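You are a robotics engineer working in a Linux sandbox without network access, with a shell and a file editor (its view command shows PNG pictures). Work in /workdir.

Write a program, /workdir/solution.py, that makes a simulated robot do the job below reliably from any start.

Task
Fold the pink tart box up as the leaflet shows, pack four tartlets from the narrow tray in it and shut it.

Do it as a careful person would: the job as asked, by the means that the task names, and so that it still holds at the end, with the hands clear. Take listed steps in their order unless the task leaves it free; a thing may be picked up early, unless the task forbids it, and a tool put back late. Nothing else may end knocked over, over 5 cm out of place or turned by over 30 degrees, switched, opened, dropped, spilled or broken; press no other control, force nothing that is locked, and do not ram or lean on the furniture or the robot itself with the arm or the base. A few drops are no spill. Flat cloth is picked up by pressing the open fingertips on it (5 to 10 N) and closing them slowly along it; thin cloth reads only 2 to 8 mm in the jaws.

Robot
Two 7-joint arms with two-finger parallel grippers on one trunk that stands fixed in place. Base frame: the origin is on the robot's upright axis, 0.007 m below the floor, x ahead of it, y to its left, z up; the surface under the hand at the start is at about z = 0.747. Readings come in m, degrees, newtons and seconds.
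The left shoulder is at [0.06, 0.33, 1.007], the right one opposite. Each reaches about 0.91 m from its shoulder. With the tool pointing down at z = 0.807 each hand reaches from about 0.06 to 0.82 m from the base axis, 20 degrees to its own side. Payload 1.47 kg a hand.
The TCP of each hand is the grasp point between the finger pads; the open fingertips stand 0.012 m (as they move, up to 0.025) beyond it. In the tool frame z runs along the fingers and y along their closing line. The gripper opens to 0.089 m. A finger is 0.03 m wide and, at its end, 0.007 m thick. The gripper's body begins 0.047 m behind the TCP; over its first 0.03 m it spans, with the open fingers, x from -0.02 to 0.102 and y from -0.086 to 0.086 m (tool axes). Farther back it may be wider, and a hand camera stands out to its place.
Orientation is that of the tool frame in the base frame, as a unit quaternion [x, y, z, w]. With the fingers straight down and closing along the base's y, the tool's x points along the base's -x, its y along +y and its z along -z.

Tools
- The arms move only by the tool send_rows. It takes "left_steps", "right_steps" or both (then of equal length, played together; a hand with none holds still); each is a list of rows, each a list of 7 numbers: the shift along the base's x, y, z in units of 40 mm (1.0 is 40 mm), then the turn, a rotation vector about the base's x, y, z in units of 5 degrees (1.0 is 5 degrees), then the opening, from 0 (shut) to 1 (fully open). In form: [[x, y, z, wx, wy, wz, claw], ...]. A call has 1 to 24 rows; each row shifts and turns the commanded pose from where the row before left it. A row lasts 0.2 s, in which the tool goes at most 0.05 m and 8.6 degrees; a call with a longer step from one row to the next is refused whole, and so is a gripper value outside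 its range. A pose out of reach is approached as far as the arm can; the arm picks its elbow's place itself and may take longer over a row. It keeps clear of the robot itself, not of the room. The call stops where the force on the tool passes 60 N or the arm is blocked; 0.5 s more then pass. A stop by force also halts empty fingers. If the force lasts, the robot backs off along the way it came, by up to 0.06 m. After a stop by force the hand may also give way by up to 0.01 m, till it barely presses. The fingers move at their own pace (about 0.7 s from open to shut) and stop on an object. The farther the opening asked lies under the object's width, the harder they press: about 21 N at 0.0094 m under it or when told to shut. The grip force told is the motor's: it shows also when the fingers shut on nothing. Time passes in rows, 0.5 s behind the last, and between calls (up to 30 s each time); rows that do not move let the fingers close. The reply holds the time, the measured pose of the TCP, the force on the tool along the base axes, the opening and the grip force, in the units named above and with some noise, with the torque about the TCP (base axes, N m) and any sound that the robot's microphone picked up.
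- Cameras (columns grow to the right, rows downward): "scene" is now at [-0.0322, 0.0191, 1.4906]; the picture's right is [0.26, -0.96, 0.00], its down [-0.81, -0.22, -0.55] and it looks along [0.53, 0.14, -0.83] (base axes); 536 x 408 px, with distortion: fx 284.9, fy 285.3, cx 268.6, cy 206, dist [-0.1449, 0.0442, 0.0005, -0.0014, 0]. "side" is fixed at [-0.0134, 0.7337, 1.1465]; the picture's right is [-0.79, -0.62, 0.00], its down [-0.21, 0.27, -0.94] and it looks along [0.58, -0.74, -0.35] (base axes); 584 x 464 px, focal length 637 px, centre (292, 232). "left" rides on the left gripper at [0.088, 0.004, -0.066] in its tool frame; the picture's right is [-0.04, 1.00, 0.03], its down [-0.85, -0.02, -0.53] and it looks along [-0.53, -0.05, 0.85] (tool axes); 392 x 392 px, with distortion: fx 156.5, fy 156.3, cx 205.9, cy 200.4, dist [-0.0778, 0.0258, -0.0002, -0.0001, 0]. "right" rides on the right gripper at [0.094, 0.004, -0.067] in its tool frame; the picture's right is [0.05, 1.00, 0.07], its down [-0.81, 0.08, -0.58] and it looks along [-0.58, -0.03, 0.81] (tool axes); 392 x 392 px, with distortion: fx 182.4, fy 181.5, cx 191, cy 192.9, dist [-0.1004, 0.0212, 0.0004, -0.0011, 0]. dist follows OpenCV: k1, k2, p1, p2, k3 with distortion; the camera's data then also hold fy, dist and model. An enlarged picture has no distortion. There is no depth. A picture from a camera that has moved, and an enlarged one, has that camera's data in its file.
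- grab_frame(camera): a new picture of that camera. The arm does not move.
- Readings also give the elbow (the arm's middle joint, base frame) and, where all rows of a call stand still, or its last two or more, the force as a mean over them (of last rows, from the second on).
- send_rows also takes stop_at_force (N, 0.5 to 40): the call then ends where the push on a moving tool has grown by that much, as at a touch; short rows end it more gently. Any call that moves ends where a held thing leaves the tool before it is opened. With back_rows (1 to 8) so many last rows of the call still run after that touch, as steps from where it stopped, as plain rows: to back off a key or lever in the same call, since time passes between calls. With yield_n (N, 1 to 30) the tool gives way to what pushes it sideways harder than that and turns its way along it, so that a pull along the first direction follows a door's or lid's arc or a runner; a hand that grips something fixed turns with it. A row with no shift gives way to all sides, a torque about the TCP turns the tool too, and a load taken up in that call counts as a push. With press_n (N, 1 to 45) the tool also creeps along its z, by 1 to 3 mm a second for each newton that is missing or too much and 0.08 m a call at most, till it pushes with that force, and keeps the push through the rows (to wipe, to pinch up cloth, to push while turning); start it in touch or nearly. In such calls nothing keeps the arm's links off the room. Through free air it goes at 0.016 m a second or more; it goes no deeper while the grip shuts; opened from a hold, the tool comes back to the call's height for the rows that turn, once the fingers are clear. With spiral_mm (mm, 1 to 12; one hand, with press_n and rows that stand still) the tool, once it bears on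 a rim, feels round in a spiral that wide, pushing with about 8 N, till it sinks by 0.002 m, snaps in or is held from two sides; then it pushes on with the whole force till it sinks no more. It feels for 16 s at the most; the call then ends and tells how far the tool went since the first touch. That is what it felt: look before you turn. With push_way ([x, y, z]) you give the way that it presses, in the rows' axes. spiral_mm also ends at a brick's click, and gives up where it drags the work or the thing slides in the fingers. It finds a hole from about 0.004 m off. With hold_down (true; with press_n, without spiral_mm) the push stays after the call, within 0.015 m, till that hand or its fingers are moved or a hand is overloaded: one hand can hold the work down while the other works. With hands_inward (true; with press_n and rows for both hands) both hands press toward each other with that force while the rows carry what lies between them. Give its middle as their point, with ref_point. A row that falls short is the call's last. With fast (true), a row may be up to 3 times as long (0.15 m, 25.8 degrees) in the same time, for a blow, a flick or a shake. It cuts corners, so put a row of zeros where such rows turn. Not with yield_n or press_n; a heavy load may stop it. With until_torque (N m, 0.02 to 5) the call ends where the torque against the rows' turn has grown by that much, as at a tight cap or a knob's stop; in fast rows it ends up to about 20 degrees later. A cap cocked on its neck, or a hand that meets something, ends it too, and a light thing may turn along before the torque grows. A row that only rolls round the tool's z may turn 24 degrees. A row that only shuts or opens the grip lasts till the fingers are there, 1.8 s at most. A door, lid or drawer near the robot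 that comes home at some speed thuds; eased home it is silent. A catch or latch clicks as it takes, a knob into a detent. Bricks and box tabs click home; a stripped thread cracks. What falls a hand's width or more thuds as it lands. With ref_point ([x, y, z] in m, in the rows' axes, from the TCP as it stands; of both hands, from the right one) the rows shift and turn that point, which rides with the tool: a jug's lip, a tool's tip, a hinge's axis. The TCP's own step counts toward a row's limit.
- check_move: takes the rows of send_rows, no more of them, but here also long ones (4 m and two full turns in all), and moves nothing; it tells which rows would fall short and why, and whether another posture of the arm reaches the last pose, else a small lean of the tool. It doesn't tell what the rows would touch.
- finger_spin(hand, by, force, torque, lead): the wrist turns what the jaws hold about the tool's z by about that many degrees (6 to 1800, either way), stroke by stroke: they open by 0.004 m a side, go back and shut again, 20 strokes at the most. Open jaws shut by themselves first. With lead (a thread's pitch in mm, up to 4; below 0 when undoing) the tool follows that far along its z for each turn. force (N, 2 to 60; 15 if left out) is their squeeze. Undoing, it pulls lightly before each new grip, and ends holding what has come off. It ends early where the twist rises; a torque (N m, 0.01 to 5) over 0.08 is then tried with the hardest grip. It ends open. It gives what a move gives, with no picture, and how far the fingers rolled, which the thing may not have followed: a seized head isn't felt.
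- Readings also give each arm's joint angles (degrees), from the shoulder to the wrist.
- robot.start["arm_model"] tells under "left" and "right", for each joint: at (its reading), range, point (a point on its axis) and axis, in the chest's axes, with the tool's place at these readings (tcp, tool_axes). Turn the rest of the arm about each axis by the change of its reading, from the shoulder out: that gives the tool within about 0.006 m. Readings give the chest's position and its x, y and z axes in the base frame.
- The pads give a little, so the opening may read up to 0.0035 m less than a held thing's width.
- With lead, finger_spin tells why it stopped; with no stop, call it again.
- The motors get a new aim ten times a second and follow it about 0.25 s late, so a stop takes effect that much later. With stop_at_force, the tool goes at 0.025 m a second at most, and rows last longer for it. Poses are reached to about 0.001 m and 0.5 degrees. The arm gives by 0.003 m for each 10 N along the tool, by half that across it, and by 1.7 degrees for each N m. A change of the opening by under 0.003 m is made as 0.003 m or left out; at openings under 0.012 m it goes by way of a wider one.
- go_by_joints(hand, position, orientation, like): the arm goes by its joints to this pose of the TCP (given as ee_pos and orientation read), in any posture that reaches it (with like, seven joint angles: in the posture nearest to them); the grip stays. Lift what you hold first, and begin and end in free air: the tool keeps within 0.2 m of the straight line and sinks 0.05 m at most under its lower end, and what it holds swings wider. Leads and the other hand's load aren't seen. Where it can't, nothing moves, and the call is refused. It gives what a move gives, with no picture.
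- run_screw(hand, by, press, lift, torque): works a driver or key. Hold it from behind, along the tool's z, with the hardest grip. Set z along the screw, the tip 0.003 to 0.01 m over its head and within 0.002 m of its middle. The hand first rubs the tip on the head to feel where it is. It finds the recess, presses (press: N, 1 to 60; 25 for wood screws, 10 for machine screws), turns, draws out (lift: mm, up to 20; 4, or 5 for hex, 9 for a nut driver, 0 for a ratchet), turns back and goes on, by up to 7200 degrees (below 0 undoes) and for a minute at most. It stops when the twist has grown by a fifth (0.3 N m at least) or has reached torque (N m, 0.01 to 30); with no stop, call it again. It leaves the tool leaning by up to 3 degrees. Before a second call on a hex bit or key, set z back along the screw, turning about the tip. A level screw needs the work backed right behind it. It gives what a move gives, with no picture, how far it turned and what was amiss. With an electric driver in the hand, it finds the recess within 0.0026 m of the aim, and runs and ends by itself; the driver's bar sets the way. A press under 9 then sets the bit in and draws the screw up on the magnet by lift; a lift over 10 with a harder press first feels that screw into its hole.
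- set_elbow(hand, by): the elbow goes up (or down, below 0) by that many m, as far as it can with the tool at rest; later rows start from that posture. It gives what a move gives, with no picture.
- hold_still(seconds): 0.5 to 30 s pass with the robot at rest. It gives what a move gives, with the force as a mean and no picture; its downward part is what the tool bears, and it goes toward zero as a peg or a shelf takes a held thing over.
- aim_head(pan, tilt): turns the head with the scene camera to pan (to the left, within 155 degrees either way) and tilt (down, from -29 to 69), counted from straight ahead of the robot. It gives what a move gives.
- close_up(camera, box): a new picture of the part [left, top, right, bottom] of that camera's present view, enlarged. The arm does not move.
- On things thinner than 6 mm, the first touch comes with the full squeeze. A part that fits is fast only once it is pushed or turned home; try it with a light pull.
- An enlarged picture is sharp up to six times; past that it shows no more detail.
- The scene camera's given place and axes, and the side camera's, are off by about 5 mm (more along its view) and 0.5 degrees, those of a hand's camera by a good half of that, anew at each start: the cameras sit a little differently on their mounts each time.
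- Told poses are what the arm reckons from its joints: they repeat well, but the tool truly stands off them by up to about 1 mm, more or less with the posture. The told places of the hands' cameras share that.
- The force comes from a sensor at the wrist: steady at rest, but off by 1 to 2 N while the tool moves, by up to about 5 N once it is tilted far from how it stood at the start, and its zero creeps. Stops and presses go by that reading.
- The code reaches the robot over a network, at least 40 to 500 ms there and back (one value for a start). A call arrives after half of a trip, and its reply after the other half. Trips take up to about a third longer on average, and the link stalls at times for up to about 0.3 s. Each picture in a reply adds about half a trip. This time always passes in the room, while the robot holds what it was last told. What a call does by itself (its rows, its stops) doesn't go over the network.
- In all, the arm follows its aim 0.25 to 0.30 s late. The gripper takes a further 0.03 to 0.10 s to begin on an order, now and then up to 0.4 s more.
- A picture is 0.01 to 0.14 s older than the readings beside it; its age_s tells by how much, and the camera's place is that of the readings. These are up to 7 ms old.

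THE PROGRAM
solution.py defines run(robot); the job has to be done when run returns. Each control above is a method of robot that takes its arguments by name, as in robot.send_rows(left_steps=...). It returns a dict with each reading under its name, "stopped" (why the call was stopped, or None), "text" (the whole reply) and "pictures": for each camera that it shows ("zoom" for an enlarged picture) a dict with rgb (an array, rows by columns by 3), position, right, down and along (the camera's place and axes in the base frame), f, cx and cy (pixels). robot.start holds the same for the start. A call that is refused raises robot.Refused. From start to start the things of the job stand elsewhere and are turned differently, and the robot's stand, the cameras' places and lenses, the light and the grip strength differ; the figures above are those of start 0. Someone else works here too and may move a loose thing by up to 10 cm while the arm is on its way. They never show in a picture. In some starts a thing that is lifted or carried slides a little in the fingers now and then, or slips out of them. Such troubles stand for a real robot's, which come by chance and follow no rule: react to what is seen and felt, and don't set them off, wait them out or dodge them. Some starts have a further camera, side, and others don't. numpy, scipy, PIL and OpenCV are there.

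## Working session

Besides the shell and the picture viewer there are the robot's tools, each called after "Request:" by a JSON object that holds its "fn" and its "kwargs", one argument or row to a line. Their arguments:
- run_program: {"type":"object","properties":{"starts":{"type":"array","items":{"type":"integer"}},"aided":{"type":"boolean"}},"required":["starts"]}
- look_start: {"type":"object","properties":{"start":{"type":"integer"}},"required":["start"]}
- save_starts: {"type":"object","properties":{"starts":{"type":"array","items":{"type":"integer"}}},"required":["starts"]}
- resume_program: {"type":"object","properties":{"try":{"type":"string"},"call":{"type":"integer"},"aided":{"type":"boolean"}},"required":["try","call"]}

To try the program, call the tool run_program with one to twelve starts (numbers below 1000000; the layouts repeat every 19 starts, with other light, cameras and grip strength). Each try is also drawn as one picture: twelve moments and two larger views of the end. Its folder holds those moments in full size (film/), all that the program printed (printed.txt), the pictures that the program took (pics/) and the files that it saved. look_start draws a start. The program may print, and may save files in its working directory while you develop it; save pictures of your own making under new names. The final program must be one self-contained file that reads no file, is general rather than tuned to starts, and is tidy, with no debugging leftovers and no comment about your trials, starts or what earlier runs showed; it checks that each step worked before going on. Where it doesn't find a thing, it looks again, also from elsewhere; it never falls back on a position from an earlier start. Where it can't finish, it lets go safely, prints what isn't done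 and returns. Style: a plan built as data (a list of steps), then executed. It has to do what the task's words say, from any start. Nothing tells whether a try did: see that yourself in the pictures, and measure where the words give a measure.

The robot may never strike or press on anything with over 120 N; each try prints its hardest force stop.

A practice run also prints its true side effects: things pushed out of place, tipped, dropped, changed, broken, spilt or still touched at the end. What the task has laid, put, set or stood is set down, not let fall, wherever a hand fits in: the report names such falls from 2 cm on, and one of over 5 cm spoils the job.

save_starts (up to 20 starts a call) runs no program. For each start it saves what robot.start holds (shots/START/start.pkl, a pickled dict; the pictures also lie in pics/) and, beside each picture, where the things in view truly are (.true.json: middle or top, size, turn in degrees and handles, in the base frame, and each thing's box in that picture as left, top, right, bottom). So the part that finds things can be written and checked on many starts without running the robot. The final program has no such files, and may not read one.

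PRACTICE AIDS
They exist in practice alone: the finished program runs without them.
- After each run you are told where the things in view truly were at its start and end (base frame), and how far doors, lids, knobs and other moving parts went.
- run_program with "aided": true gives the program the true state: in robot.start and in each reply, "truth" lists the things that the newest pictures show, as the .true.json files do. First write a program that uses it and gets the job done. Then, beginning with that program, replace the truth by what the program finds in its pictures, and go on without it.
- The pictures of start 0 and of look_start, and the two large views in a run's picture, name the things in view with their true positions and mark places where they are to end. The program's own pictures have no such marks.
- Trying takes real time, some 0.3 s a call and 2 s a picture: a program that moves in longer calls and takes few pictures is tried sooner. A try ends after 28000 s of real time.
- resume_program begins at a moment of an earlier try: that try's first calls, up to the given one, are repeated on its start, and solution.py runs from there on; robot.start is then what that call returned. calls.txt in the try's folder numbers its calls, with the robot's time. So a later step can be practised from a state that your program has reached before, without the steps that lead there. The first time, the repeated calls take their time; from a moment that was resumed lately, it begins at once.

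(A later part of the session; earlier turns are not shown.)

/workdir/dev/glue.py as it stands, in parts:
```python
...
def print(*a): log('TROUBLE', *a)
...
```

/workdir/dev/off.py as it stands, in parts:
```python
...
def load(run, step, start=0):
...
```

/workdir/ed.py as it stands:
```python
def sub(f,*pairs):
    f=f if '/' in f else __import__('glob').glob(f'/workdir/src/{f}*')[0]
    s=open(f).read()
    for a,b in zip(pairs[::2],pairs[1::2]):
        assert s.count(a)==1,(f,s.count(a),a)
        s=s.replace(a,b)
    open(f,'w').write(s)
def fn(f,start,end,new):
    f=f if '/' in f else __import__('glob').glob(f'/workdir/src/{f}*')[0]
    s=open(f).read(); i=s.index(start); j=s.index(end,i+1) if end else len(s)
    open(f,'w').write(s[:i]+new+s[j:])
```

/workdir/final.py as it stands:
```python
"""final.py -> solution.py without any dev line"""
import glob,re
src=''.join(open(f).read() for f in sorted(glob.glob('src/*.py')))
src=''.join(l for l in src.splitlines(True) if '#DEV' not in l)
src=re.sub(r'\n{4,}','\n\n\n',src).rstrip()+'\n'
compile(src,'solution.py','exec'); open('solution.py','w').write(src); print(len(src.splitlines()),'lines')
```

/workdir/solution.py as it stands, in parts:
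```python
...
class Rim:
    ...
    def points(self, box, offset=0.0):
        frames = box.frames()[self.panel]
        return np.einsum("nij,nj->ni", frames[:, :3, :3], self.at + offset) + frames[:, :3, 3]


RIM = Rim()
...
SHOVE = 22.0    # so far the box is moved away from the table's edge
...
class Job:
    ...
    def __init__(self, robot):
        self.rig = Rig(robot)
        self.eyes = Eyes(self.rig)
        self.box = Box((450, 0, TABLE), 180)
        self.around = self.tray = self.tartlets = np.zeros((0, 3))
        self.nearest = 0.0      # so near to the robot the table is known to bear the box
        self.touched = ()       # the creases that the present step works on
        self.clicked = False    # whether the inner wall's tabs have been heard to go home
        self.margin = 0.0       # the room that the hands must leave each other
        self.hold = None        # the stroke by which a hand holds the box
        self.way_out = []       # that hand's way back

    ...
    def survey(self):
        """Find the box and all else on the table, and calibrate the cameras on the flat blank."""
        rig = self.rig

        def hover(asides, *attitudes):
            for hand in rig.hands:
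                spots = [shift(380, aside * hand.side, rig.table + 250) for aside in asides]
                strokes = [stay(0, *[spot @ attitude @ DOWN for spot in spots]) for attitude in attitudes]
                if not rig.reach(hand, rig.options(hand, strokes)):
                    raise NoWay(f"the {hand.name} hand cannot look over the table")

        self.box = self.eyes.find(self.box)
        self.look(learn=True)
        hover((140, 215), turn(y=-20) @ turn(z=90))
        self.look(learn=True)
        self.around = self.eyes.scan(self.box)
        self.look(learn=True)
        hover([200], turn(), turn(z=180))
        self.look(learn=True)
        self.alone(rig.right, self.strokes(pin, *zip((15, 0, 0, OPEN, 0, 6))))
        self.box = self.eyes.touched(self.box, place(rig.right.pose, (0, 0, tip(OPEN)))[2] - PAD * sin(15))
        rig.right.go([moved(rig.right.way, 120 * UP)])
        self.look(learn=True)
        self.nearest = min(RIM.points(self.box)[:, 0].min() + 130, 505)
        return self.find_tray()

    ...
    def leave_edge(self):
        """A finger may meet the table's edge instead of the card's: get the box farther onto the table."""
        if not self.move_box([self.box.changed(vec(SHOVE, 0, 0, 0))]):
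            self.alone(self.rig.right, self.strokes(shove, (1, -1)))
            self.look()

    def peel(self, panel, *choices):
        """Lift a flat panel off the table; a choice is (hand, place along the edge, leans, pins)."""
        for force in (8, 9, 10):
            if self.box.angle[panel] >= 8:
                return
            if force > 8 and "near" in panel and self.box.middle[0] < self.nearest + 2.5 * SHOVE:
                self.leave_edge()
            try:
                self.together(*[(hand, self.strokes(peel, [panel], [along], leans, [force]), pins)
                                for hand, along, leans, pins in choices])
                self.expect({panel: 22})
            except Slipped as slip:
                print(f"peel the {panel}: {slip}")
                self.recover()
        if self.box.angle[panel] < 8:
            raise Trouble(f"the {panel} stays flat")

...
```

```bash
cd /workdir && grep -E '[0-9]+ [lr] \[|TROUBLE' runs/106_start211/log.txt | sed -E 's/  +/ /g; s/\[ /[/g' | cut -c1-110 | head -36; echo ...; grep -E '[0-9]+ r \[' runs/106_start211/log.txt | sed -E 's/  +/ /g; s/\[ /[/g' | cut -c1-110 | tail -12; ls runs/106_start211/*.png
```

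```text
(1.5,35.1)0.0 74 l [119. 15. 90.] w57 [0. -0.1 -0.2] [516.3 -157.6 734. ] 162.8 
 75 l [99. 15. 16.] w57 [-0.3 -0.2 0. ] [516.3 -157.6 734. ] 162.8 
 76 l [100. 15. 7.] w57 [-0.7 0.2 2.4] [516.3 -157.6 734. ] 162.8 
 77 l [100. 15. 7.] w57 [-0.4 0.1 2.6] [516.3 -157.6 734. ] 162.8 
 78 l [100. 15. 7.] w58 [0.3 -0.7 4.3] [516.3 -157.6 734. ] 162.8 
(0.8,4.3)-0.0 79 l [100. 15. 9.] w57 [0.1 -0.1 -0.1] [516.3 -157.6 734. ] 162.8 
 80 l [118. 15. 9.] w57 [-0.1 0.1 0. ] [516.3 -157.6 734. ] 162.8 
 81 l [118. 15. 3.] w57 [0. 0. 0.] [516.3 -157.6 734. ] 162.8 
 82 l [115. 15. 3.] w58 [5.9 0.2 2.4] [516.3 -157.6 734. ] 162.8 
 83 l [114. 15. 2.] w60 [13.9 -2.8 5.1] [516.3 -157.6 734. ] 162.8 
 84 l [115. 16. 3.] w59 [9. -1.1 3.7] [516.3 -157.6 734. ] 162.8 
 85 l [115. 16. 2.] w59 [8.3 -0.8 2.8] [516.3 -157.6 734. ] 162.8 
(8.3,2.8)0.0 86 l [115. 15. 3.] w58 [6.1 1. -3.9] [516.3 -157.6 734. ] 162.8 
 87 l [115. 15. 3.] w58 [6. 1.1 -4.1] [516.3 -157.6 734. ] 162.8 
 88 l [119. 15. 9.] w57 [-0.2 0.2 -0.2] [516.3 -157.6 734. ] 162.8 
 89 l [123. 15. 9.] w57 [-0.3 0.1 0.1] [516.3 -157.6 734. ] 162.8 
 90 l [122. 15. 3.] w57 [-0.1 -0. 0.2] [516.3 -157.6 734. ] 162.8 
 91 l [116. 15. 3.] w57 [0.2 -0. 0.1] [516.3 -157.6 734. ] 162.8 
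 92 l [115. 15. 2.] w59 [7.7 -2.4 1.9] [516.4 -157.6 734. ] 162.8 
(8.0,1.9)0.0 93 l [110. 15. 10.] w57 [-0. 0.1 0. ] [516.4 -157.6 734. ] 162.8 
 94 l [108. 15. 16.] w57 [-0. 0.1 -0.1] [516.4 -157.6 734. ] 162.8 
 95 l [106. 15. 21.] w57 [-0.1 0.1 -0.1] [516.4 -157.6 734. ] 162.8 
 96 l [107. 15. 21.] w57 [0.1 -0.1 -0.1] [516.4 -157.6 734. ] 162.8 
(0.2,-0.3)0.0 TROUBLE peel the near side: the left hand does not feel the card
(1.2,35.9)0.0 118 l [118. 15. 90.] w57 [0. -0.1 -0.1] [516.2 -157.8 734. ] 162.9 
 119 l [100. 16. 15.] w57 [0.1 0. 0.1] [516.2 -157.8 734. ] 162.9 
 120 l [100. 15. 7.] w57 [-0.5 0.2 2.7] [516.2 -157.8 734. ] 162.9 
 121 l [100. 15. 7.] w57 [-0.2 0. 3.3] [516.2 -157.8 734. ] 162.9 
(0.2,3.3)-0.0 122 l [100. 15. 9.] w57 [0.1 0.1 -0.3] [516.2 -157.8 734. ] 162.9 
 123 l [119. 15. 9.] w57 [0.1 0.1 -0.1] [516.2 -157.8 734. ] 162.9 
 124 l [118. 16. 3.] w57 [-0.2 0.2 -0.2] [516.2 -157.8 734. ] 162.9 
 125 l [115. 16. 3.] w58 [5. -0.6 2.7] [516.2 -157.8 734. ] 162.9 
 126 l [114. 15. 3.] w60 [12.4 -2.9 4.3] [516.2 -157.8 734. ] 162.9 
 127 l [114. 15. 3.] w59 [10.3 -2.5 2.9] [516.2 -157.8 734. ] 162.9 
 128 l [114. 15. 3.] w59 [10.2 -2.4 3.9] [516.2 -157.8 734. ] 162.9 
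 129 l [114. 15. 3.] w59 [9.1 -2.2 3.7] [516.2 -157.8 734. ] 162.9 
...
runs/106_start211/a00.png
runs/106_start211/a01.png
runs/106_start211/film.png
```

```bash
cd /workdir && python3 - <<'E'
import pickle,glob
from PIL import Image
fs=sorted(glob.glob('runs/106_start211/look*.pkl'))
d=[pickle.load(open(f,'rb')) for f in fs]; d=[x for x in d if x['step']==0][-1]
Image.fromarray(d['views'][0]['rgb']).save('v/o211.png'); print(d['views'][0]['rgb'].shape)
E
```

```text
(408, 536, 3)
```

View /workdir/v/o211.png

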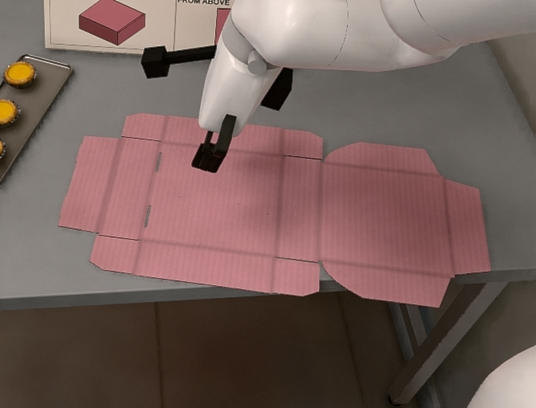

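```bash
cd /workdir && python3 - <<'E'
from ed import *
sub('g_job','''            if force > 8 and "near" in panel and self.box.middle[0] < self.nearest + 2.5 * SHOVE:
                self.leave_edge()
''','''            if force > 8 and "near" in panel and self.shoved.count(panel) < 2:
                self.leave_edge()
                self.shoved.append(panel)
''','''        self.nearest = 0.0      # so near to the robot the table is known to bear the box
''','''        self.nearest = 0.0      # so near to the robot the table is taken to bear the box
        self.shoved = []        # the panels for whose sake the box was moved away from the table's edge
''','''self.nearest = min(RIM.points(self.box)[:, 0].min() + 130, 505)''','''self.nearest = min(self.box.middle[0] - 20, 505)''')
E
python3 final.py; cp solution.py dev/clean_v3.py
```

```text
1741 lines
```

Request:
{"fn": "run_program", "kwargs": {
  "starts": [230,219,220,222,223,224,225,226,227,228,249,240]
}}

```text
start 230: the program ran to its end; ended at 1144 s after 724 calls; force stops 0; side effects: none; picture: runs/107_start230/film.png
truly, at the start (base frame, m): pink tart box middle [0.517, -0.158, 0.734], turned 163.0 degrees; tartlet middle [0.7, 0.127, 0.748], turned -165.0 degrees; pink tart box inside top [0.516, -0.159, 0.735], turned 163.0 degrees; tartlet middle [0.578, 0.19, 0.748], turned 14.0 degrees; tartlet middle [0.778, 0.099, 0.748], turned 109.0 degrees; tartlet middle [0.63, 0.149, 0.748], turned 11.0 degrees; pink tart box right side middle [0.408, -0.124, 0.734], turned to -0.0 degrees (shut 90.0, open 0.0); pink tart box right front ear middle [0.443, -0.013, 0.734], turned to -0.0 degrees (shut 90.0, open 0.0); pink tart box right back ear middle [0.375, -0.235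, 0.734], turned to 0.0 degrees (shut 90.0, open 0.0); pink tart box front wall middle [0.551, -0.046, 0.734], turned to -0.0 degrees (shut 90.0, open 0.0); pink tart box back wall middle [0.482, -0.269, 0.734], turned to -0.0 degrees (shut 90.0, open 0.0); pink tart box wall top middle [0.56, -0.018, 0.734], turned to -0.0 degrees (shut 90.0, open 0.0); pink tart box inner wall middle [0.568, 0.01, 0.734], turned to -0.0 degrees (shut 90.0, open 0.0); pink tart box left side middle [0.625, -0.191, 0.734], turned to -0.0 degrees (shut 90.0, open 0.0); pink tart box left front ear middle [0.659, -0.08, 0.734], turned to -0.0 degrees (shut 90.0, open 0.0); seal ring middle [0.504, 0.264, 0.737], turned -70.0 degrees
truly, at the end (base frame, m): pink tart box middle [0.506, -0.036, 0.734], turned -177.0 degrees; tartlet middle [0.543, -0.067, 0.746], turned 97.0 degrees; pink tart box inside top [0.506, -0.037, 0.735], turned -177.0 degrees; tartlet middle [0.539, 0.003, 0.746], turned -87.0 degrees; tartlet middle [0.472, -0.071, 0.746], turned -75.0 degrees; tartlet middle [0.468, 0.001, 0.746], turned -18.0 degrees; drip tray middle [0.533, 0.419, 0.742], turned -154.0 degrees; seal ring middle [0.504, 0.264, 0.737], turned -70.0 degrees; pump barrel middle [0.59, 0.317, 0.758], turned -117.0 degrees; pink tart box right back ear middle [0.452, -0.126, 0.761], turned to 90.1 degrees (shut 90.0, open 0.0)
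truly, parts that move: pink tart box right side turns from 90 (shut) to 0 (open) degrees: -0 at the start, -0 to 150.9 on the way, 89.4 at the end; pink tart box right front ear turns from 90 (shut) to 0 (open) degrees: -0 at the start, -31 to 152.3 on the way, 89.6 at the end; pink tart box right back ear turns from 90 (shut) to 0 (open) degrees: 0 at the start, -30.9 to 151.1 on the way, 90.1 at the end; pink tart box front wall turns from 90 (shut) to 0 (open) degrees: -0 at the start, -0 to 90.5 on the way, 89.5 at the end; pink tart box back wall turns from 90 (shut) to 0 (open) degrees: -0 at the start, -0.9 to 90.4 on the way, 88.4 at the end; pink tart box wall top turns from 90 (shut) to 0 (open) degrees: -0 at the start, -2.4 to 89.5 on the way, 87.9 at the end; pink tart box inner wall turns from 90 (shut) to 0 (open) degrees: -0 at the start, -0 to 125.5 on the way, 91.3 at the end; pink tart box left side turns from 90 (shut) to 0 (open) degrees: -0 at the start, -0 to 149.9 on the way, 89.4 at the end
peel the near side: the left hand does not feel the card
The box is packed and shut.

start 219: the program ran to its end; ended at 1071 s after 687 calls; force stops 0; side effects: none; picture: runs/107_start219/film.png
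truly, at the start (base frame, m): pink tart box middle [0.512, -0.034, 0.736], turned 164.0 degrees; tartlet middle [0.616, 0.211, 0.751], turned 111.0 degrees; pink tart box inside top [0.512, -0.035, 0.737], turned 164.0 degrees; tartlet middle [0.349, 0.244, 0.751], turned -143.0 degrees; tartlet middle [0.438, 0.248, 0.751], turned -25.0 degrees; tartlet middle [0.55, 0.221, 0.751], turned 104.0 degrees; pump barrel middle [0.491, 0.343, 0.761], turned -57.0 degrees; pink tart box back wall middle [0.48, -0.146, 0.736], turned to -0.0 degrees (shut 90.0, open 0.0); plunger spring middle [0.479, 0.396, 0.748], turned -85.0 degrees; pink tart box right back ear middle [0.372, -0.114, 0.736], turned to 0.0 degrees (shut 90.0, open 0.0); pink tart box right side middle [0.403, -0.002, 0.736], turned to -0.0 degrees (shut 90.0, open 0.0); seal ring middle [0.367, 0.332, 0.739], turned -57.0 degrees; narrow tray middle [0.496, 0.229, 0.739], turned -94.0 degrees; plunger knob middle [0.532, 0.454, 0.749], turned 103.0 degrees; drip tray middle [0.371, 0.454, 0.744], turned -84.0 degrees; pump plunger middle [0.602, 0.44, 0.795], turned -95.0 degrees
truly, at the end (base frame, m): pink tart box middle [0.5, -0.022, 0.736], turned -177.0 degrees; tartlet middle [0.537, -0.053, 0.749], turned 79.0 degrees; pink tart box inside top [0.5, -0.023, 0.737], turned -177.0 degrees; tartlet middle [0.534, 0.017, 0.749], turned 41.0 degrees; tartlet middle [0.466, -0.056, 0.749], turned 13.0 degrees; tartlet middle [0.461, 0.013, 0.749], turned -96.0 degrees; drip tray middle [0.371, 0.454, 0.744], turned -84.0 degrees; seal ring middle [0.367, 0.332, 0.739], turned -57.0 degrees; plunger spring middle [0.479, 0.396, 0.748], turned -85.0 degrees; pump barrel middle [0.491, 0.343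, 0.761], turned -57.0 degrees; plunger knob middle [0.532, 0.454, 0.749], turned 103.0 degrees; pump plunger middle [0.602, 0.44, 0.795], turned -95.0 degrees; custard pump stand middle [0.523, 0.601, 0.773], turned -65.0 degrees; narrow tray middle [0.495, 0.229, 0.739], turned -94.0 degrees; pump nozzle middle [0.607, 0.495, 0.764], turned -95.0 degrees; pump parts holder middle [0.604, 0.468, 0.747], turned -95.0 degrees
truly, parts that move: pink tart box back wall turns from 90 (shut) to 0 (open) degrees: -0 at the start, -0.1 to 90.4 on the way, 88.1 at the end; pink tart box right back ear turns from 90 (shut) to 0 (open) degrees: 0 at the start, -33.5 to 150.5 on the way, 89.5 at the end; pink tart box right side turns from 90 (shut) to 0 (open) degrees: -0 at the start, -0 to 151.4 on the way, 89.5 at the end; pink tart box right front ear turns from 90 (shut) to 0 (open) degrees: -0 at the start, -33.6 to 151.1 on the way, 89.6 at the end; pink tart box left back ear turns from 90 (shut) to 0 (open) degrees: 0 at the start, -27.7 to 151.1 on the way, 89.5 at the end; pink tart box left side turns from 90 (shut) to 0 (open) degrees: -0 at the start, -0 to 149.6 on the way, 89.5 at the end; pink tart box lid turns from 90 (shut) to 0 (open) degrees: 0 at the start, -0.1 to 93.7 on the way, 93.7 at the end; pink tart box front wall turns from 90 (shut) to 0 (open) degrees: -0 at the start, -0 to 90.5 on the way, 89.5 at the end
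The box is packed and shut.

start 220: the program ran to its end; ended at 1164 s after 668 calls; force stops 0; side effects: none; picture: runs/107_start220/film.png
truly, at the start (base frame, m): pink tart box middle [0.546, -0.11, 0.74], turned 162.0 degrees; tartlet middle [0.605, 0.213, 0.755], turned -137.0 degrees; pink tart box inside top [0.545, -0.111, 0.741], turned 162.0 degrees; tartlet middle [0.498, 0.227, 0.755], turned 152.0 degrees; tartlet middle [0.422, 0.225, 0.755], turned 169.0 degrees; tartlet middle [0.68, 0.172, 0.755], turned -52.0 degrees; pump barrel middle [0.482, 0.323, 0.765], turned -42.0 degrees; plunger knob middle [0.508, 0.386, 0.753], turned 118.0 degrees; pink tart box right side middle [0.438, -0.075, 0.74], turned to -0.0 degrees (shut 90.0, open 0.0); pink tart box right back ear middle [0.402, -0.185, 0.74], turned to 0.0 degrees (shut 90.0, open 0.0); plunger spring middle [0.573, 0.327, 0.752], turned -119.0 degrees; seal ring middle [0.36, 0.336, 0.743], turned -58.0 degrees; pink tart box right front ear middle [0.474, 0.036, 0.74], turned to -0.0 degrees (shut 90.0, open 0.0); pump plunger middle [0.635, 0.42, 0.799], turned -58.0 degrees; pump nozzle middle [0.606, 0.467, 0.768], turned -58.0 degrees; drip tray middle [0.404, 0.494, 0.748], turned -68.0 degrees
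truly, at the end (base frame, m): pink tart box middle [0.503, -0.047, 0.74], turned -178.0 degrees; tartlet middle [0.54, -0.082, 0.753], turned -25.0 degrees; pink tart box inside top [0.503, -0.049, 0.741], turned -178.0 degrees; tartlet middle [0.537, -0.01, 0.753], turned 180.0 degrees; tartlet middle [0.47, -0.084, 0.753], turned 169.0 degrees; tartlet middle [0.467, -0.014, 0.753], turned 117.0 degrees; seal ring middle [0.36, 0.336, 0.743], turned -58.0 degrees; drip tray middle [0.404, 0.494, 0.748], turned -68.0 degrees; pump barrel middle [0.482, 0.323, 0.765], turned -42.0 degrees; plunger knob middle [0.508, 0.386, 0.753], turned 118.0 degrees; pump nozzle middle [0.606, 0.467, 0.768], turned -58.0 degrees; plunger spring middle [0.573, 0.327, 0.752], turned -119.0 degrees; custard pump stand middle [0.529, 0.618, 0.777], turned -63.0 degrees; pink tart box right back ear middle [0.449, -0.137, 0.767], turned to 89.5 degrees (shut 90.0, open 0.0); pump plunger middle [0.635, 0.42, 0.799], turned -58.0 degrees
truly, parts that move: pink tart box right side turns from 90 (shut) to 0 (open) degrees: -0 at the start, -0 to 150.2 on the way, 89.8 at the end; pink tart box right back ear turns from 90 (shut) to 0 (open) degrees: 0 at the start, -27.7 to 149.3 on the way, 89.5 at the end; pink tart box right front ear turns from 90 (shut) to 0 (open) degrees: -0 at the start, -27.7 to 150.5 on the way, 89.6 at the end; pink tart box back wall turns from 90 (shut) to 0 (open) degrees: -0 at the start, -0.5 to 90.4 on the way, 88.4 at the end; pink tart box front wall turns from 90 (shut) to 0 (open) degrees: -0 at the start, -0 to 90.5 on the way, 89.5 at the end; pink tart box inner wall turns from 90 (shut) to 0 (open) degrees: -0 at the start, -0 to 125.9 on the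 way, 90.2 at the end; pink tart box wall top turns from 90 (shut) to 0 (open) degrees: -0 at the start, -0.3 to 90.7 on the way, 89.1 at the end; pink tart box right lid wing turns from 90 (shut) to 0 (open) degrees: 0 at the start, 0 to 162.1 on the way, 92 at the end
The box is packed and shut.

start 222: the program ran to its end; ended at 1063 s after 711 calls; force stops 0; side effects: none; picture: runs/107_start222/film.png
truly, at the start (base frame, m): pink tart box middle [0.511, -0.254, 0.744], turned 138.0 degrees; tartlet middle [0.507, 0.191, 0.758], turned 43.0 degrees; pink tart box inside top [0.51, -0.255, 0.745], turned 138.0 degrees; tartlet middle [0.435, 0.196, 0.758], turned -133.0 degrees; tartlet middle [0.584, 0.191, 0.758], turned 52.0 degrees; tartlet middle [0.344, 0.195, 0.758], turned 10.0 degrees; pump barrel middle [0.412, 0.308, 0.768], turned -81.0 degrees; plunger spring middle [0.467, 0.293, 0.756], turned -47.0 degrees; narrow tray middle [0.469, 0.18, 0.747], turned 90.0 degrees; pink tart box right side middle [0.427, -0.179, 0.744], turned to -0.0 degrees (shut 90.0, open 0.0); pink tart box right front ear middle [0.505, -0.092, 0.744], turned to -0.0 degrees (shut 90.0, open 0.0); seal ring middle [0.348, 0.357, 0.747], turned -44.0 degrees; plunger knob middle [0.462, 0.38, 0.756], turned 56.0 degrees; pump plunger middle [0.559, 0.369, 0.801], turned -104.0 degrees; pink tart box front wall middle [0.589, -0.168, 0.744], turned to -0.0 degrees (shut 90.0, open 0.0); pink tart box wall top middle [0.609, -0.146, 0.744], turned to -0.0 degrees (shut 90.0, open 0.0)
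truly, at the end (base frame, m): pink tart box middle [0.496, -0.053, 0.744], turned -178.0 degrees; tartlet middle [0.532, -0.086, 0.756], turned 37.0 degrees; pink tart box inside top [0.496, -0.054, 0.745], turned -178.0 degrees; tartlet middle [0.528, -0.016, 0.756], turned 101.0 degrees; tartlet middle [0.46, -0.089, 0.756], turned -75.0 degrees; tartlet middle [0.458, -0.019, 0.756], turned -42.0 degrees; drip tray middle [0.35, 0.449, 0.752], turned -97.0 degrees; seal ring middle [0.348, 0.357, 0.747], turned -44.0 degrees; pump barrel middle [0.412, 0.308, 0.768], turned -81.0 degrees; plunger knob middle [0.462, 0.38, 0.756], turned 56.0 degrees; plunger spring middle [0.467, 0.293, 0.756], turned -47.0 degrees; custard pump stand middle [0.483, 0.574, 0.779], turned -105.0 degrees; pump plunger middle [0.559, 0.369, 0.801], turned -104.0 degrees; pump nozzle middle [0.572, 0.421, 0.771], turned -104.0 degrees; pump parts holder middle [0.566, 0.395, 0.754], turned -104.0 degrees; pink tart box right back ear middle [0.441, -0.142, 0.771], turned to 89.5 degrees (shut 90.0, open 0.0)
truly, parts that move: pink tart box right side turns from 90 (shut) to 0 (open) degrees: -0 at the start, -0 to 152.9 on the way, 89.4 at the end; pink tart box right front ear turns from 90 (shut) to 0 (open) degrees: -0 at the start, -40.5 to 154.5 on the way, 89.6 at the end; pink tart box front wall turns from 90 (shut) to 0 (open) degrees: -0 at the start, -0 to 90.5 on the way, 89.5 at the end; pink tart box wall top turns from 90 (shut) to 0 (open) degrees: -0 at the start, -2.4 to 89.5 on the way, 87.9 at the end; pink tart box right back ear turns from 90 (shut) to 0 (open) degrees: 0 at the start, -40.4 to 151.1 on the way, 89.5 at the end; pink tart box back wall turns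 from 90 (shut) to 0 (open) degrees: -0 at the start, -0.9 to 90.4 on the way, 88.6 at the end; pink tart box right lid wing turns from 90 (shut) to 0 (open) degrees: 0 at the start, 0 to 161.8 on the way, 90.5 at the end; pink tart box lid turns from 90 (shut) to 0 (open) degrees: 0 at the start, -1.6 to 93 on the way, 93 at the end
The box is packed and shut.

start 223: the program ran to its end; ended at 1342 s after 687 calls; force stops 0; side effects: none; picture: runs/107_start223/film.png
truly, at the start (base frame, m): pink tart box middle [0.508, -0.249, 0.749], turned -175.0 degrees; tartlet middle [0.574, 0.067, 0.763], turned -80.0 degrees; pink tart box inside top [0.508, -0.251, 0.75], turned -175.0 degrees; tartlet middle [0.754, 0.022, 0.763], turned -7.0 degrees; tartlet middle [0.474, 0.08, 0.763], turned 70.0 degrees; tartlet middle [0.647, 0.027, 0.763], turned 102.0 degrees; pump barrel middle [0.45, 0.177, 0.774], turned -131.0 degrees; pink tart box back wall middle [0.517, -0.366, 0.749], turned to -0.0 degrees (shut 90.0, open 0.0); seal ring middle [0.384, 0.182, 0.752], turned -128.0 degrees; plunger spring middle [0.547, 0.191, 0.761], turned -79.0 degrees; pink tart box right side middle [0.395, -0.259, 0.749], turned to -0.0 degrees (shut 90.0, open 0.0); pink tart box right back ear middle [0.405, -0.374, 0.749], turned to 0.0 degrees (shut 90.0, open 0.0); pink tart box left side middle [0.62, -0.24, 0.749], turned to -0.0 degrees (shut 90.0, open 0.0); pink tart box left back ear middle [0.63, -0.355, 0.749], turned to 0.0 degrees (shut 90.0, open 0.0); tart box leaflet middle [0.753, -0.296, 0.881], turned -83.0 degrees; pink tart box front wall middle [0.498, -0.133, 0.749], turned to -0.0 degrees (shut 90.0, open 0.0)
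truly, at the end (base frame, m): pink tart box middle [0.498, -0.193, 0.749], turned -178.0 degrees; tartlet middle [0.533, -0.225, 0.761], turned 0.0 degrees; pink tart box inside top [0.498, -0.194, 0.75], turned -178.0 degrees; tartlet middle [0.531, -0.154, 0.761], turned 159.0 degrees; tartlet middle [0.463, -0.227, 0.761], turned -144.0 degrees; tartlet middle [0.46, -0.157, 0.761], turned 58.0 degrees; pink tart box right back ear middle [0.444, -0.281, 0.777], turned to 91.0 degrees (shut 90.0, open 0.0); pink tart box right lid wing middle [0.417, -0.196, 0.78], turned to 92.6 degrees (shut 90.0, open 0.0); pink tart box right side middle [0.412, -0.196, 0.777], turned to 89.4 degrees (shut 90.0, open 0.0); pink tart box back wall middle [0.501, -0.282, 0.777], turned to 89.9 degrees (shut 90.0, open 0.0); pink tart box lid middle [0.498, -0.196, 0.801], turned to 91.5 degrees (shut 90.0, open 0.0); pink tart box left back ear middle [0.559, -0.278, 0.777], turned to 89.6 degrees (shut 90.0, open 0.0); pink tart box right front ear middle [0.438, -0.107, 0.777], turned to 89.6 degrees (shut 90.0, open 0.0); drip tray middle [0.405, 0.318, 0.757], turned -90.0 degrees; pink tart box wall top middle [0.495, -0.105, 0.804], turned to 88.2 degrees (shut 90.0, open 0.0); pink tart box lid flap middle [0.495, -0.11, 0.776], turned to 88.7 degrees (shut 90.0, open 0.0)
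truly, parts that move: pink tart box back wall turns from 90 (shut) to 0 (open) degrees: -0 at the start, -3.9 to 90.4 on the way, 89.9 at the end; pink tart box right side turns from 90 (shut) to 0 (open) degrees: -0 at the start, -0 to 150.9 on the way, 89.4 at the end; pink tart box right back ear turns from 90 (shut) to 0 (open) degrees: 0 at the start, -31 to 152.6 on the way, 91 at the end; pink tart box left side turns from 90 (shut) to 0 (open) degrees: -0 at the start, -0 to 148.7 on the way, 89.3 at the end; pink tart box left back ear turns from 90 (shut) to 0 (open) degrees: 0 at the start, -26.7 to 147.3 on the way, 89.6 at the end; pink tart box front wall turns from 90 (shut) to 0 (open) degrees: -0 at the start, -0 to 90.6 on the way, 89.5 at the end; pink tart box right front ear turns from 90 (shut) to 0 (open) degrees: -0 at the start, -31.1 to 151 on the way, 89.6 at the end; pink tart box wall top turns from 90 (shut) to 0 (open) degrees: -0 at the start, -2.3 to 89.8 on the way, 88.2 at the end
raise the near side: the hands do not both fit at the box
raise the near side: the hands do not both fit at the box
The box is packed and shut.

start 224: the program ran to its end; ended at 1058 s after 719 calls; force stops 0; side effects: none; picture: runs/107_start224/film.png
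truly, at the start (base frame, m): pink tart box middle [0.413, -0.188, 0.74], turned 160.0 degrees; tartlet middle [0.436, 0.126, 0.754], turned 173.0 degrees; pink tart box inside top [0.413, -0.19, 0.741], turned 160.0 degrees; tartlet middle [0.367, 0.137, 0.754], turned -114.0 degrees; tartlet middle [0.549, 0.11, 0.754], turned -145.0 degrees; tartlet middle [0.595, 0.064, 0.754], turned 5.0 degrees; pump barrel middle [0.446, 0.246, 0.765], turned -79.0 degrees; narrow tray middle [0.5, 0.104, 0.743], turned -104.0 degrees; plunger spring middle [0.56, 0.215, 0.752], turned -60.0 degrees; seal ring middle [0.388, 0.284, 0.743], turned -89.0 degrees; pump plunger middle [0.629, 0.246, 0.8], turned -81.0 degrees; plunger knob middle [0.524, 0.321, 0.753], turned 107.0 degrees; pink tart box inner wall middle [0.472, -0.023, 0.74], turned to -0.0 degrees (shut 90.0, open 0.0); pink tart box front wall middle [0.452, -0.078, 0.74], turned to -0.0 degrees (shut 90.0, open 0.0); pink tart box wall top middle [0.462, -0.051, 0.74], turned to -0.0 degrees (shut 90.0, open 0.0); pump nozzle middle [0.62, 0.301, 0.768], turned -81.0 degrees
truly, at the end (base frame, m): pink tart box middle [0.483, -0.142, 0.74], turned -178.0 degrees; tartlet middle [0.517, -0.171, 0.752], turned 13.0 degrees; pink tart box inside top [0.484, -0.143, 0.741], turned -178.0 degrees; tartlet middle [0.515, -0.102, 0.752], turned 171.0 degrees; tartlet middle [0.447, -0.178, 0.752], turned -129.0 degrees; tartlet middle [0.443, -0.104, 0.752], turned -145.0 degrees; drip tray middle [0.397, 0.368, 0.748], turned -98.0 degrees; seal ring middle [0.388, 0.284, 0.743], turned -89.0 degrees; pink tart box right back ear middle [0.43, -0.232, 0.767], turned to 89.5 degrees (shut 90.0, open 0.0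); pump barrel middle [0.446, 0.246, 0.765], turned -79.0 degrees; plunger knob middle [0.524, 0.321, 0.753], turned 107.0 degrees; pink tart box back wall middle [0.487, -0.232, 0.767], turned to 88.4 degrees (shut 90.0, open 0.0); custard pump stand middle [0.542, 0.496, 0.777], turned -142.0 degrees; hopper lid middle [0.43, 0.643, 0.752], turned -124.0 degrees; pink tart box right lid wing middle [0.402, -0.147, 0.77], turned to 91.5 degrees (shut 90.0, open 0.0); pink tart box right side middle [0.397, -0.146, 0.767], turned to 89.4 degrees (shut 90.0, open 0.0)
truly, parts that move: pink tart box inner wall turns from 90 (shut) to 0 (open) degrees: -0 at the start, -0 to 128.4 on the way, 91.8 at the end; pink tart box front wall turns from 90 (shut) to 0 (open) degrees: -0 at the start, -0 to 90.5 on the way, 89.5 at the end; pink tart box wall top turns from 90 (shut) to 0 (open) degrees: -0 at the start, -2.4 to 89.1 on the way, 87.4 at the end; pink tart box right front ear turns from 90 (shut) to 0 (open) degrees: -0 at the start, -27.7 to 152.6 on the way, 89.6 at the end; pink tart box left front ear turns from 90 (shut) to 0 (open) degrees: -0 at the start, -30.1 to 148.1 on the way, 89.6 at the end; pink tart box right side turns from 90 (shut) to 0 (open) degrees: -0 at the start, -0 to 150.1 on the way, 89.4 at the end; pink tart box back wall turns from 90 (shut) to 0 (open) degrees: -0 at the start, -3.9 to 90.5 on the way, 88.4 at the end; pink tart box right back ear turns from 90 (shut) to 0 (open) degrees: 0 at the start, -27.7 to 153.9 on the way, 89.5 at the end
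The box is packed and shut.

start 225: the program ran to its end; ended at 1214 s after 688 calls; force stops 0; side effects: none; picture: runs/107_start225/film.png
truly, at the start (base frame, m): pink tart box middle [0.408, -0.065, 0.747], turned 168.0 degrees; tartlet middle [0.452, 0.212, 0.762], turned 70.0 degrees; pink tart box inside top [0.408, -0.066, 0.748], turned 168.0 degrees; tartlet middle [0.551, 0.243, 0.762], turned 173.0 degrees; tartlet middle [0.315, 0.229, 0.762], turned -106.0 degrees; tartlet middle [0.4, 0.242, 0.762], turned -166.0 degrees; pump plunger middle [0.45, 0.413, 0.803], turned -99.0 degrees; pump nozzle middle [0.458, 0.464, 0.773], turned -99.0 degrees; pink tart box front wall middle [0.432, 0.05, 0.747], turned to -0.0 degrees (shut 90.0, open 0.0); pink tart box wall top middle [0.438, 0.078, 0.747], turned to -0.0 degrees (shut 90.0, open 0.0); pink tart box left front ear middle [0.543, 0.026, 0.747], turned to -0.0 degrees (shut 90.0, open 0.0); pump parts holder middle [0.454, 0.438, 0.757], turned -99.0 degrees; pink tart box left side middle [0.519, -0.088, 0.747], turned to -0.0 degrees (shut 90.0, open 0.0); pink tart box inner wall middle [0.444, 0.107, 0.747], turned to -0.0 degrees (shut 90.0, open 0.0); plunger knob middle [0.369, 0.437, 0.759], turned 122.0 degrees; pump barrel middle [0.371, 0.337, 0.77], turned -112.0 degrees
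truly, at the end (base frame, m): pink tart box middle [0.482, -0.038, 0.747], turned -177.0 degrees; tartlet middle [0.516, -0.071, 0.76], turned -139.0 degrees; pink tart box inside top [0.482, -0.039, 0.748], turned -177.0 degrees; tartlet middle [0.514, 0.001, 0.76], turned 148.0 degrees; tartlet middle [0.446, -0.074, 0.76], turned -108.0 degrees; tartlet middle [0.443, -0.004, 0.76], turned -38.0 degrees; plunger knob middle [0.369, 0.437, 0.759], turned 122.0 degrees; pump barrel middle [0.371, 0.337, 0.77], turned -112.0 degrees; pump plunger middle [0.45, 0.413, 0.803], turned -99.0 degrees; seal ring middle [0.242, 0.395, 0.75], turned -108.0 degrees; drip tray middle [0.299, 0.489, 0.755], turned -44.0 degrees; pink tart box right back ear middle [0.429, -0.129, 0.774], turned to 89.5 degrees (shut 90.0, open 0.0); pump nozzle middle [0.458, 0.464, 0.773], turned -99.0 degrees; plunger spring middle [0.423, 0.331, 0.758], turned -31.0 degrees; pump parts holder middle [0.454, 0.438, 0.757], turned -99.0 degrees; pink tart box back wall middle [0.487, -0.129, 0.774], turned to 88.2 degrees (shut 90.0, open 0.0)
truly, parts that move: pink tart box front wall turns from 90 (shut) to 0 (open) degrees: -0 at the start, -0 to 90.5 on the way, 89.5 at the end; pink tart box wall top turns from 90 (shut) to 0 (open) degrees: -0 at the start, -2.7 to 89.5 on the way, 87.9 at the end; pink tart box left front ear turns from 90 (shut) to 0 (open) degrees: -0 at the start, -27.7 to 148.2 on the way, 89.6 at the end; pink tart box left side turns from 90 (shut) to 0 (open) degrees: -0 at the start, -0 to 149.5 on the way, 89.5 at the end; pink tart box inner wall turns from 90 (shut) to 0 (open) degrees: -0 at the start, -0 to 125.4 on the way, 91.4 at the end; pink tart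 box right front ear turns from 90 (shut) to 0 (open) degrees: -0 at the start, -37.8 to 153.2 on the way, 89.6 at the end; pink tart box right side turns from 90 (shut) to 0 (open) degrees: -0 at the start, -0 to 152.3 on the way, 89.4 at the end; pink tart box back wall turns from 90 (shut) to 0 (open) degrees: -0 at the start, -0.2 to 90.5 on the way, 88.2 at the end
The box is packed and shut.

start 226: the program ran to its end; ended at 1193 s after 751 calls; force stops 0; side effects: none; picture: runs/107_start226/film.png
truly, at the start (base frame, m): pink tart box middle [0.467, -0.129, 0.746], turned -174.0 degrees; tartlet middle [0.563, 0.166, 0.761], turned 151.0 degrees; pink tart box inside top [0.467, -0.13, 0.747], turned -174.0 degrees; tartlet middle [0.493, 0.144, 0.761], turned -30.0 degrees; tartlet middle [0.407, 0.14, 0.761], turned 58.0 degrees; tartlet middle [0.655, 0.143, 0.761], turned 22.0 degrees; pump barrel middle [0.428, 0.243, 0.771], turned -37.0 degrees; plunger spring middle [0.502, 0.286, 0.758], turned -126.0 degrees; pump nozzle middle [0.567, 0.347, 0.774], turned -54.0 degrees; pump plunger middle [0.599, 0.303, 0.805], turned -54.0 degrees; plunger knob middle [0.493, 0.397, 0.759], turned 61.0 degrees; pink tart box right side middle [0.355, -0.141, 0.746], turned to -0.0 degrees (shut 90.0, open 0.0); pump parts holder middle [0.583, 0.325, 0.757], turned -54.0 degrees; pink tart box back wall middle [0.48, -0.245, 0.746], turned to -0.0 degrees (shut 90.0, open 0.0); seal ring middle [0.332, 0.281, 0.749], turned -125.0 degrees; narrow tray middle [0.519, 0.15, 0.749], turned -83.0 degrees
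truly, at the end (base frame, m): pink tart box middle [0.486, -0.109, 0.746], turned -178.0 degrees; tartlet middle [0.521, -0.144, 0.759], turned 29.0 degrees; pink tart box inside top [0.486, -0.11, 0.747], turned -178.0 degrees; tartlet middle [0.518, -0.073, 0.759], turned -172.0 degrees; tartlet middle [0.451, -0.146, 0.759], turned 27.0 degrees; tartlet middle [0.448, -0.076, 0.759], turned 6.0 degrees; drip tray middle [0.355, 0.376, 0.754], turned -99.0 degrees; seal ring middle [0.332, 0.281, 0.749], turned -125.0 degrees; plunger knob middle [0.493, 0.397, 0.759], turned 61.0 degrees; pump barrel middle [0.428, 0.243, 0.771], turned -37.0 degrees; custard pump stand middle [0.486, 0.51, 0.783], turned -96.0 degrees; hopper lid middle [0.33, 0.628, 0.758], turned -84.0 degrees; pink tart box right back ear middle [0.431, -0.198, 0.773], turned to 89.5 degrees (shut 90.0, open 0.0); plunger spring middle [0.502, 0.286, 0.758], turned -126.0 degrees; pump nozzle middle [0.567, 0.347, 0.774], turned -54.0 degrees; pink tart box back wall middle [0.488, -0.199, 0.773], turned to 88.1 degrees (shut 90.0, open 0.0)
truly, parts that move: pink tart box right side turns from 90 (shut) to 0 (open) degrees: -0 at the start, -0 to 150.3 on the way, 89.6 at the end; pink tart box back wall turns from 90 (shut) to 0 (open) degrees: -0 at the start, -4 to 90.4 on the way, 88.1 at the end; pink tart box right back ear turns from 90 (shut) to 0 (open) degrees: 0 at the start, -28.1 to 151.6 on the way, 89.5 at the end; pink tart box inner wall turns from 90 (shut) to 0 (open) degrees: -0 at the start, -0 to 126.7 on the way, 90.8 at the end; pink tart box front wall turns from 90 (shut) to 0 (open) degrees: -0 at the start, -0 to 90.5 on the way, 89.5 at the end; pink tart box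 wall top turns from 90 (shut) to 0 (open) degrees: -0 at the start, -2.3 to 90.1 on the way, 88.4 at the end; pink tart box left side turns from 90 (shut) to 0 (open) degrees: -0 at the start, -0 to 149.7 on the way, 89.5 at the end; pink tart box right front ear turns from 90 (shut) to 0 (open) degrees: -0 at the start, -28.1 to 153.1 on the way, 89.6 at the end
peel the near wing: the left hand does not feel the card
The box is packed and shut.

start 227: the program ran to its end; ended at 1080 s after 720 calls; force stops 0; side effects: none; picture: runs/107_start227/film.png
truly, at the start (base frame, m): pink tart box middle [0.462, -0.143, 0.74], turned -162.0 degrees; tartlet middle [0.58, 0.167, 0.754], turned 50.0 degrees; pink tart box inside top [0.463, -0.144, 0.741], turned -162.0 degrees; tartlet middle [0.483, 0.128, 0.754], turned -5.0 degrees; tartlet middle [0.339, 0.116, 0.754], turned -2.0 degrees; tartlet middle [0.41, 0.149, 0.754], turned -7.0 degrees; pump plunger middle [0.504, 0.29, 0.798], turned -119.0 degrees; pump nozzle middle [0.531, 0.338, 0.767], turned -119.0 degrees; plunger spring middle [0.424, 0.271, 0.751], turned -49.0 degrees; pump barrel middle [0.383, 0.221, 0.764], turned -50.0 degrees; plunger knob middle [0.46, 0.361, 0.752], turned 37.0 degrees; pump parts holder middle [0.518, 0.314, 0.75], turned -119.0 degrees; seal ring middle [0.32, 0.219, 0.742], turned -85.0 degrees; drip tray middle [0.325, 0.383, 0.747], turned -59.0 degrees; narrow tray middle [0.452, 0.134, 0.742], turned -87.0 degrees; custard pump stand middle [0.438, 0.498, 0.776], turned -146.0 degrees
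truly, at the end (base frame, m): pink tart box middle [0.479, -0.121, 0.74], turned -177.0 degrees; tartlet middle [0.515, -0.155, 0.752], turned 99.0 degrees; pink tart box inside top [0.479, -0.122, 0.741], turned -177.0 degrees; tartlet middle [0.511, -0.083, 0.752], turned 53.0 degrees; tartlet middle [0.444, -0.158, 0.752], turned -31.0 degrees; tartlet middle [0.441, -0.087, 0.752], turned -34.0 degrees; drip tray middle [0.325, 0.383, 0.747], turned -59.0 degrees; custard pump stand middle [0.438, 0.498, 0.776], turned -146.0 degrees; plunger knob middle [0.46, 0.361, 0.752], turned 37.0 degrees; hopper lid middle [0.274, 0.589, 0.751], turned -39.0 degrees; plunger spring middle [0.424, 0.271, 0.751], turned -49.0 degrees; pump barrel middle [0.383, 0.221, 0.764], turned -50.0 degrees; pump plunger middle [0.504, 0.29, 0.798], turned -119.0 degrees; seal ring middle [0.32, 0.219, 0.742], turned -85.0 degrees; pump nozzle middle [0.531, 0.338, 0.767], turned -119.0 degrees; pink tart box right back ear middle [0.425, -0.211, 0.766], turned to 89.5 degrees (shut 90.0, open 0.0)
truly, parts that move: pink tart box inner wall turns from 90 (shut) to 0 (open) degrees: -0 at the start, -0 to 96.5 on the way, 90.9 at the end; pink tart box wall top turns from 90 (shut) to 0 (open) degrees: -0 at the start, -0 to 99.1 on the way, 88.3 at the end; pink tart box front wall turns from 90 (shut) to 0 (open) degrees: -0 at the start, -0 to 89.6 on the way, 89.5 at the end; pink tart box left front ear turns from 90 (shut) to 0 (open) degrees: -0 at the start, -27.7 to 148.1 on the way, 89.6 at the end; pink tart box right side turns from 90 (shut) to 0 (open) degrees: -0 at the start, -0 to 150.1 on the way, 89.8 at the end; pink tart box right front ear turns from 90 (shut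) to 0 (open) degrees: -0 at the start, -27.7 to 150.4 on the way, 89.6 at the end; pink tart box right back ear turns from 90 (shut) to 0 (open) degrees: 0 at the start, -27.7 to 153 on the way, 89.5 at the end; pink tart box back wall turns from 90 (shut) to 0 (open) degrees: -0 at the start, -0.8 to 90.5 on the way, 87.8 at the end
The box is packed and shut.

start 228: the program ran to its end; ended at 1151 s after 752 calls; force stops 0; side effects: none; picture: runs/107_start228/film.png
truly, at the start (base frame, m): pink tart box middle [0.437, -0.048, 0.748], turned -161.0 degrees; tartlet middle [0.451, 0.305, 0.762], turned 161.0 degrees; pink tart box inside top [0.437, -0.049, 0.749], turned -161.0 degrees; tartlet middle [0.525, 0.272, 0.762], turned -20.0 degrees; tartlet middle [0.379, 0.278, 0.762], turned 145.0 degrees; tartlet middle [0.593, 0.288, 0.762], turned 19.0 degrees; plunger spring middle [0.455, 0.381, 0.759], turned -77.0 degrees; pink tart box left side middle [0.544, -0.011, 0.748], turned to -0.0 degrees (shut 90.0, open 0.0); pink tart box front wall middle [0.399, 0.062, 0.748], turned to -0.0 degrees (shut 90.0, open 0.0); pump barrel middle [0.347, 0.425, 0.771], turned -139.0 degrees; pink tart box left front ear middle [0.506, 0.099, 0.748], turned to -0.0 degrees (shut 90.0, open 0.0); narrow tray middle [0.492, 0.284, 0.751], turned -95.0 degrees; pink tart box wall top middle [0.389, 0.09, 0.748], turned to -0.0 degrees (shut 90.0, open 0.0); pump plunger middle [0.542, 0.444, 0.804], turned -82.0 degrees; pink tart box inner wall middle [0.38, 0.118, 0.748], turned to -0.0 degrees (shut 90.0, open 0.0); pink tart box back wall middle [0.475, -0.158, 0.748], turned to -0.0 degrees (shut 90.0, open 0.0)
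truly, at the end (base frame, m): pink tart box middle [0.487, -0.019, 0.748], turned -177.0 degrees; tartlet middle [0.523, -0.049, 0.76], turned -32.0 degrees; pink tart box inside top [0.487, -0.021, 0.749], turned -177.0 degrees; tartlet middle [0.518, 0.019, 0.76], turned -101.0 degrees; tartlet middle [0.452, -0.055, 0.76], turned 177.0 degrees; tartlet middle [0.449, 0.017, 0.76], turned 93.0 degrees; pump barrel middle [0.347, 0.425, 0.771], turned -139.0 degrees; seal ring middle [0.29, 0.365, 0.751], turned -45.0 degrees; drip tray middle [0.287, 0.539, 0.755], turned -83.0 degrees; plunger spring middle [0.455, 0.381, 0.759], turned -77.0 degrees; plunger knob middle [0.464, 0.517, 0.759], turned 103.0 degrees; pink tart box back wall middle [0.491, -0.11, 0.775], turned to 87.9 degrees (shut 90.0, open 0.0); pump plunger middle [0.542, 0.444, 0.804], turned -82.0 degrees; pump nozzle middle [0.535, 0.496, 0.774], turned -82.0 degrees; pink tart box right lid wing middle [0.405, -0.026, 0.777], turned to 91.6 degrees (shut 90.0, open 0.0); pink tart box right side middle [0.401, -0.024, 0.775], turned to 89.6 degrees (shut 90.0, open 0.0)
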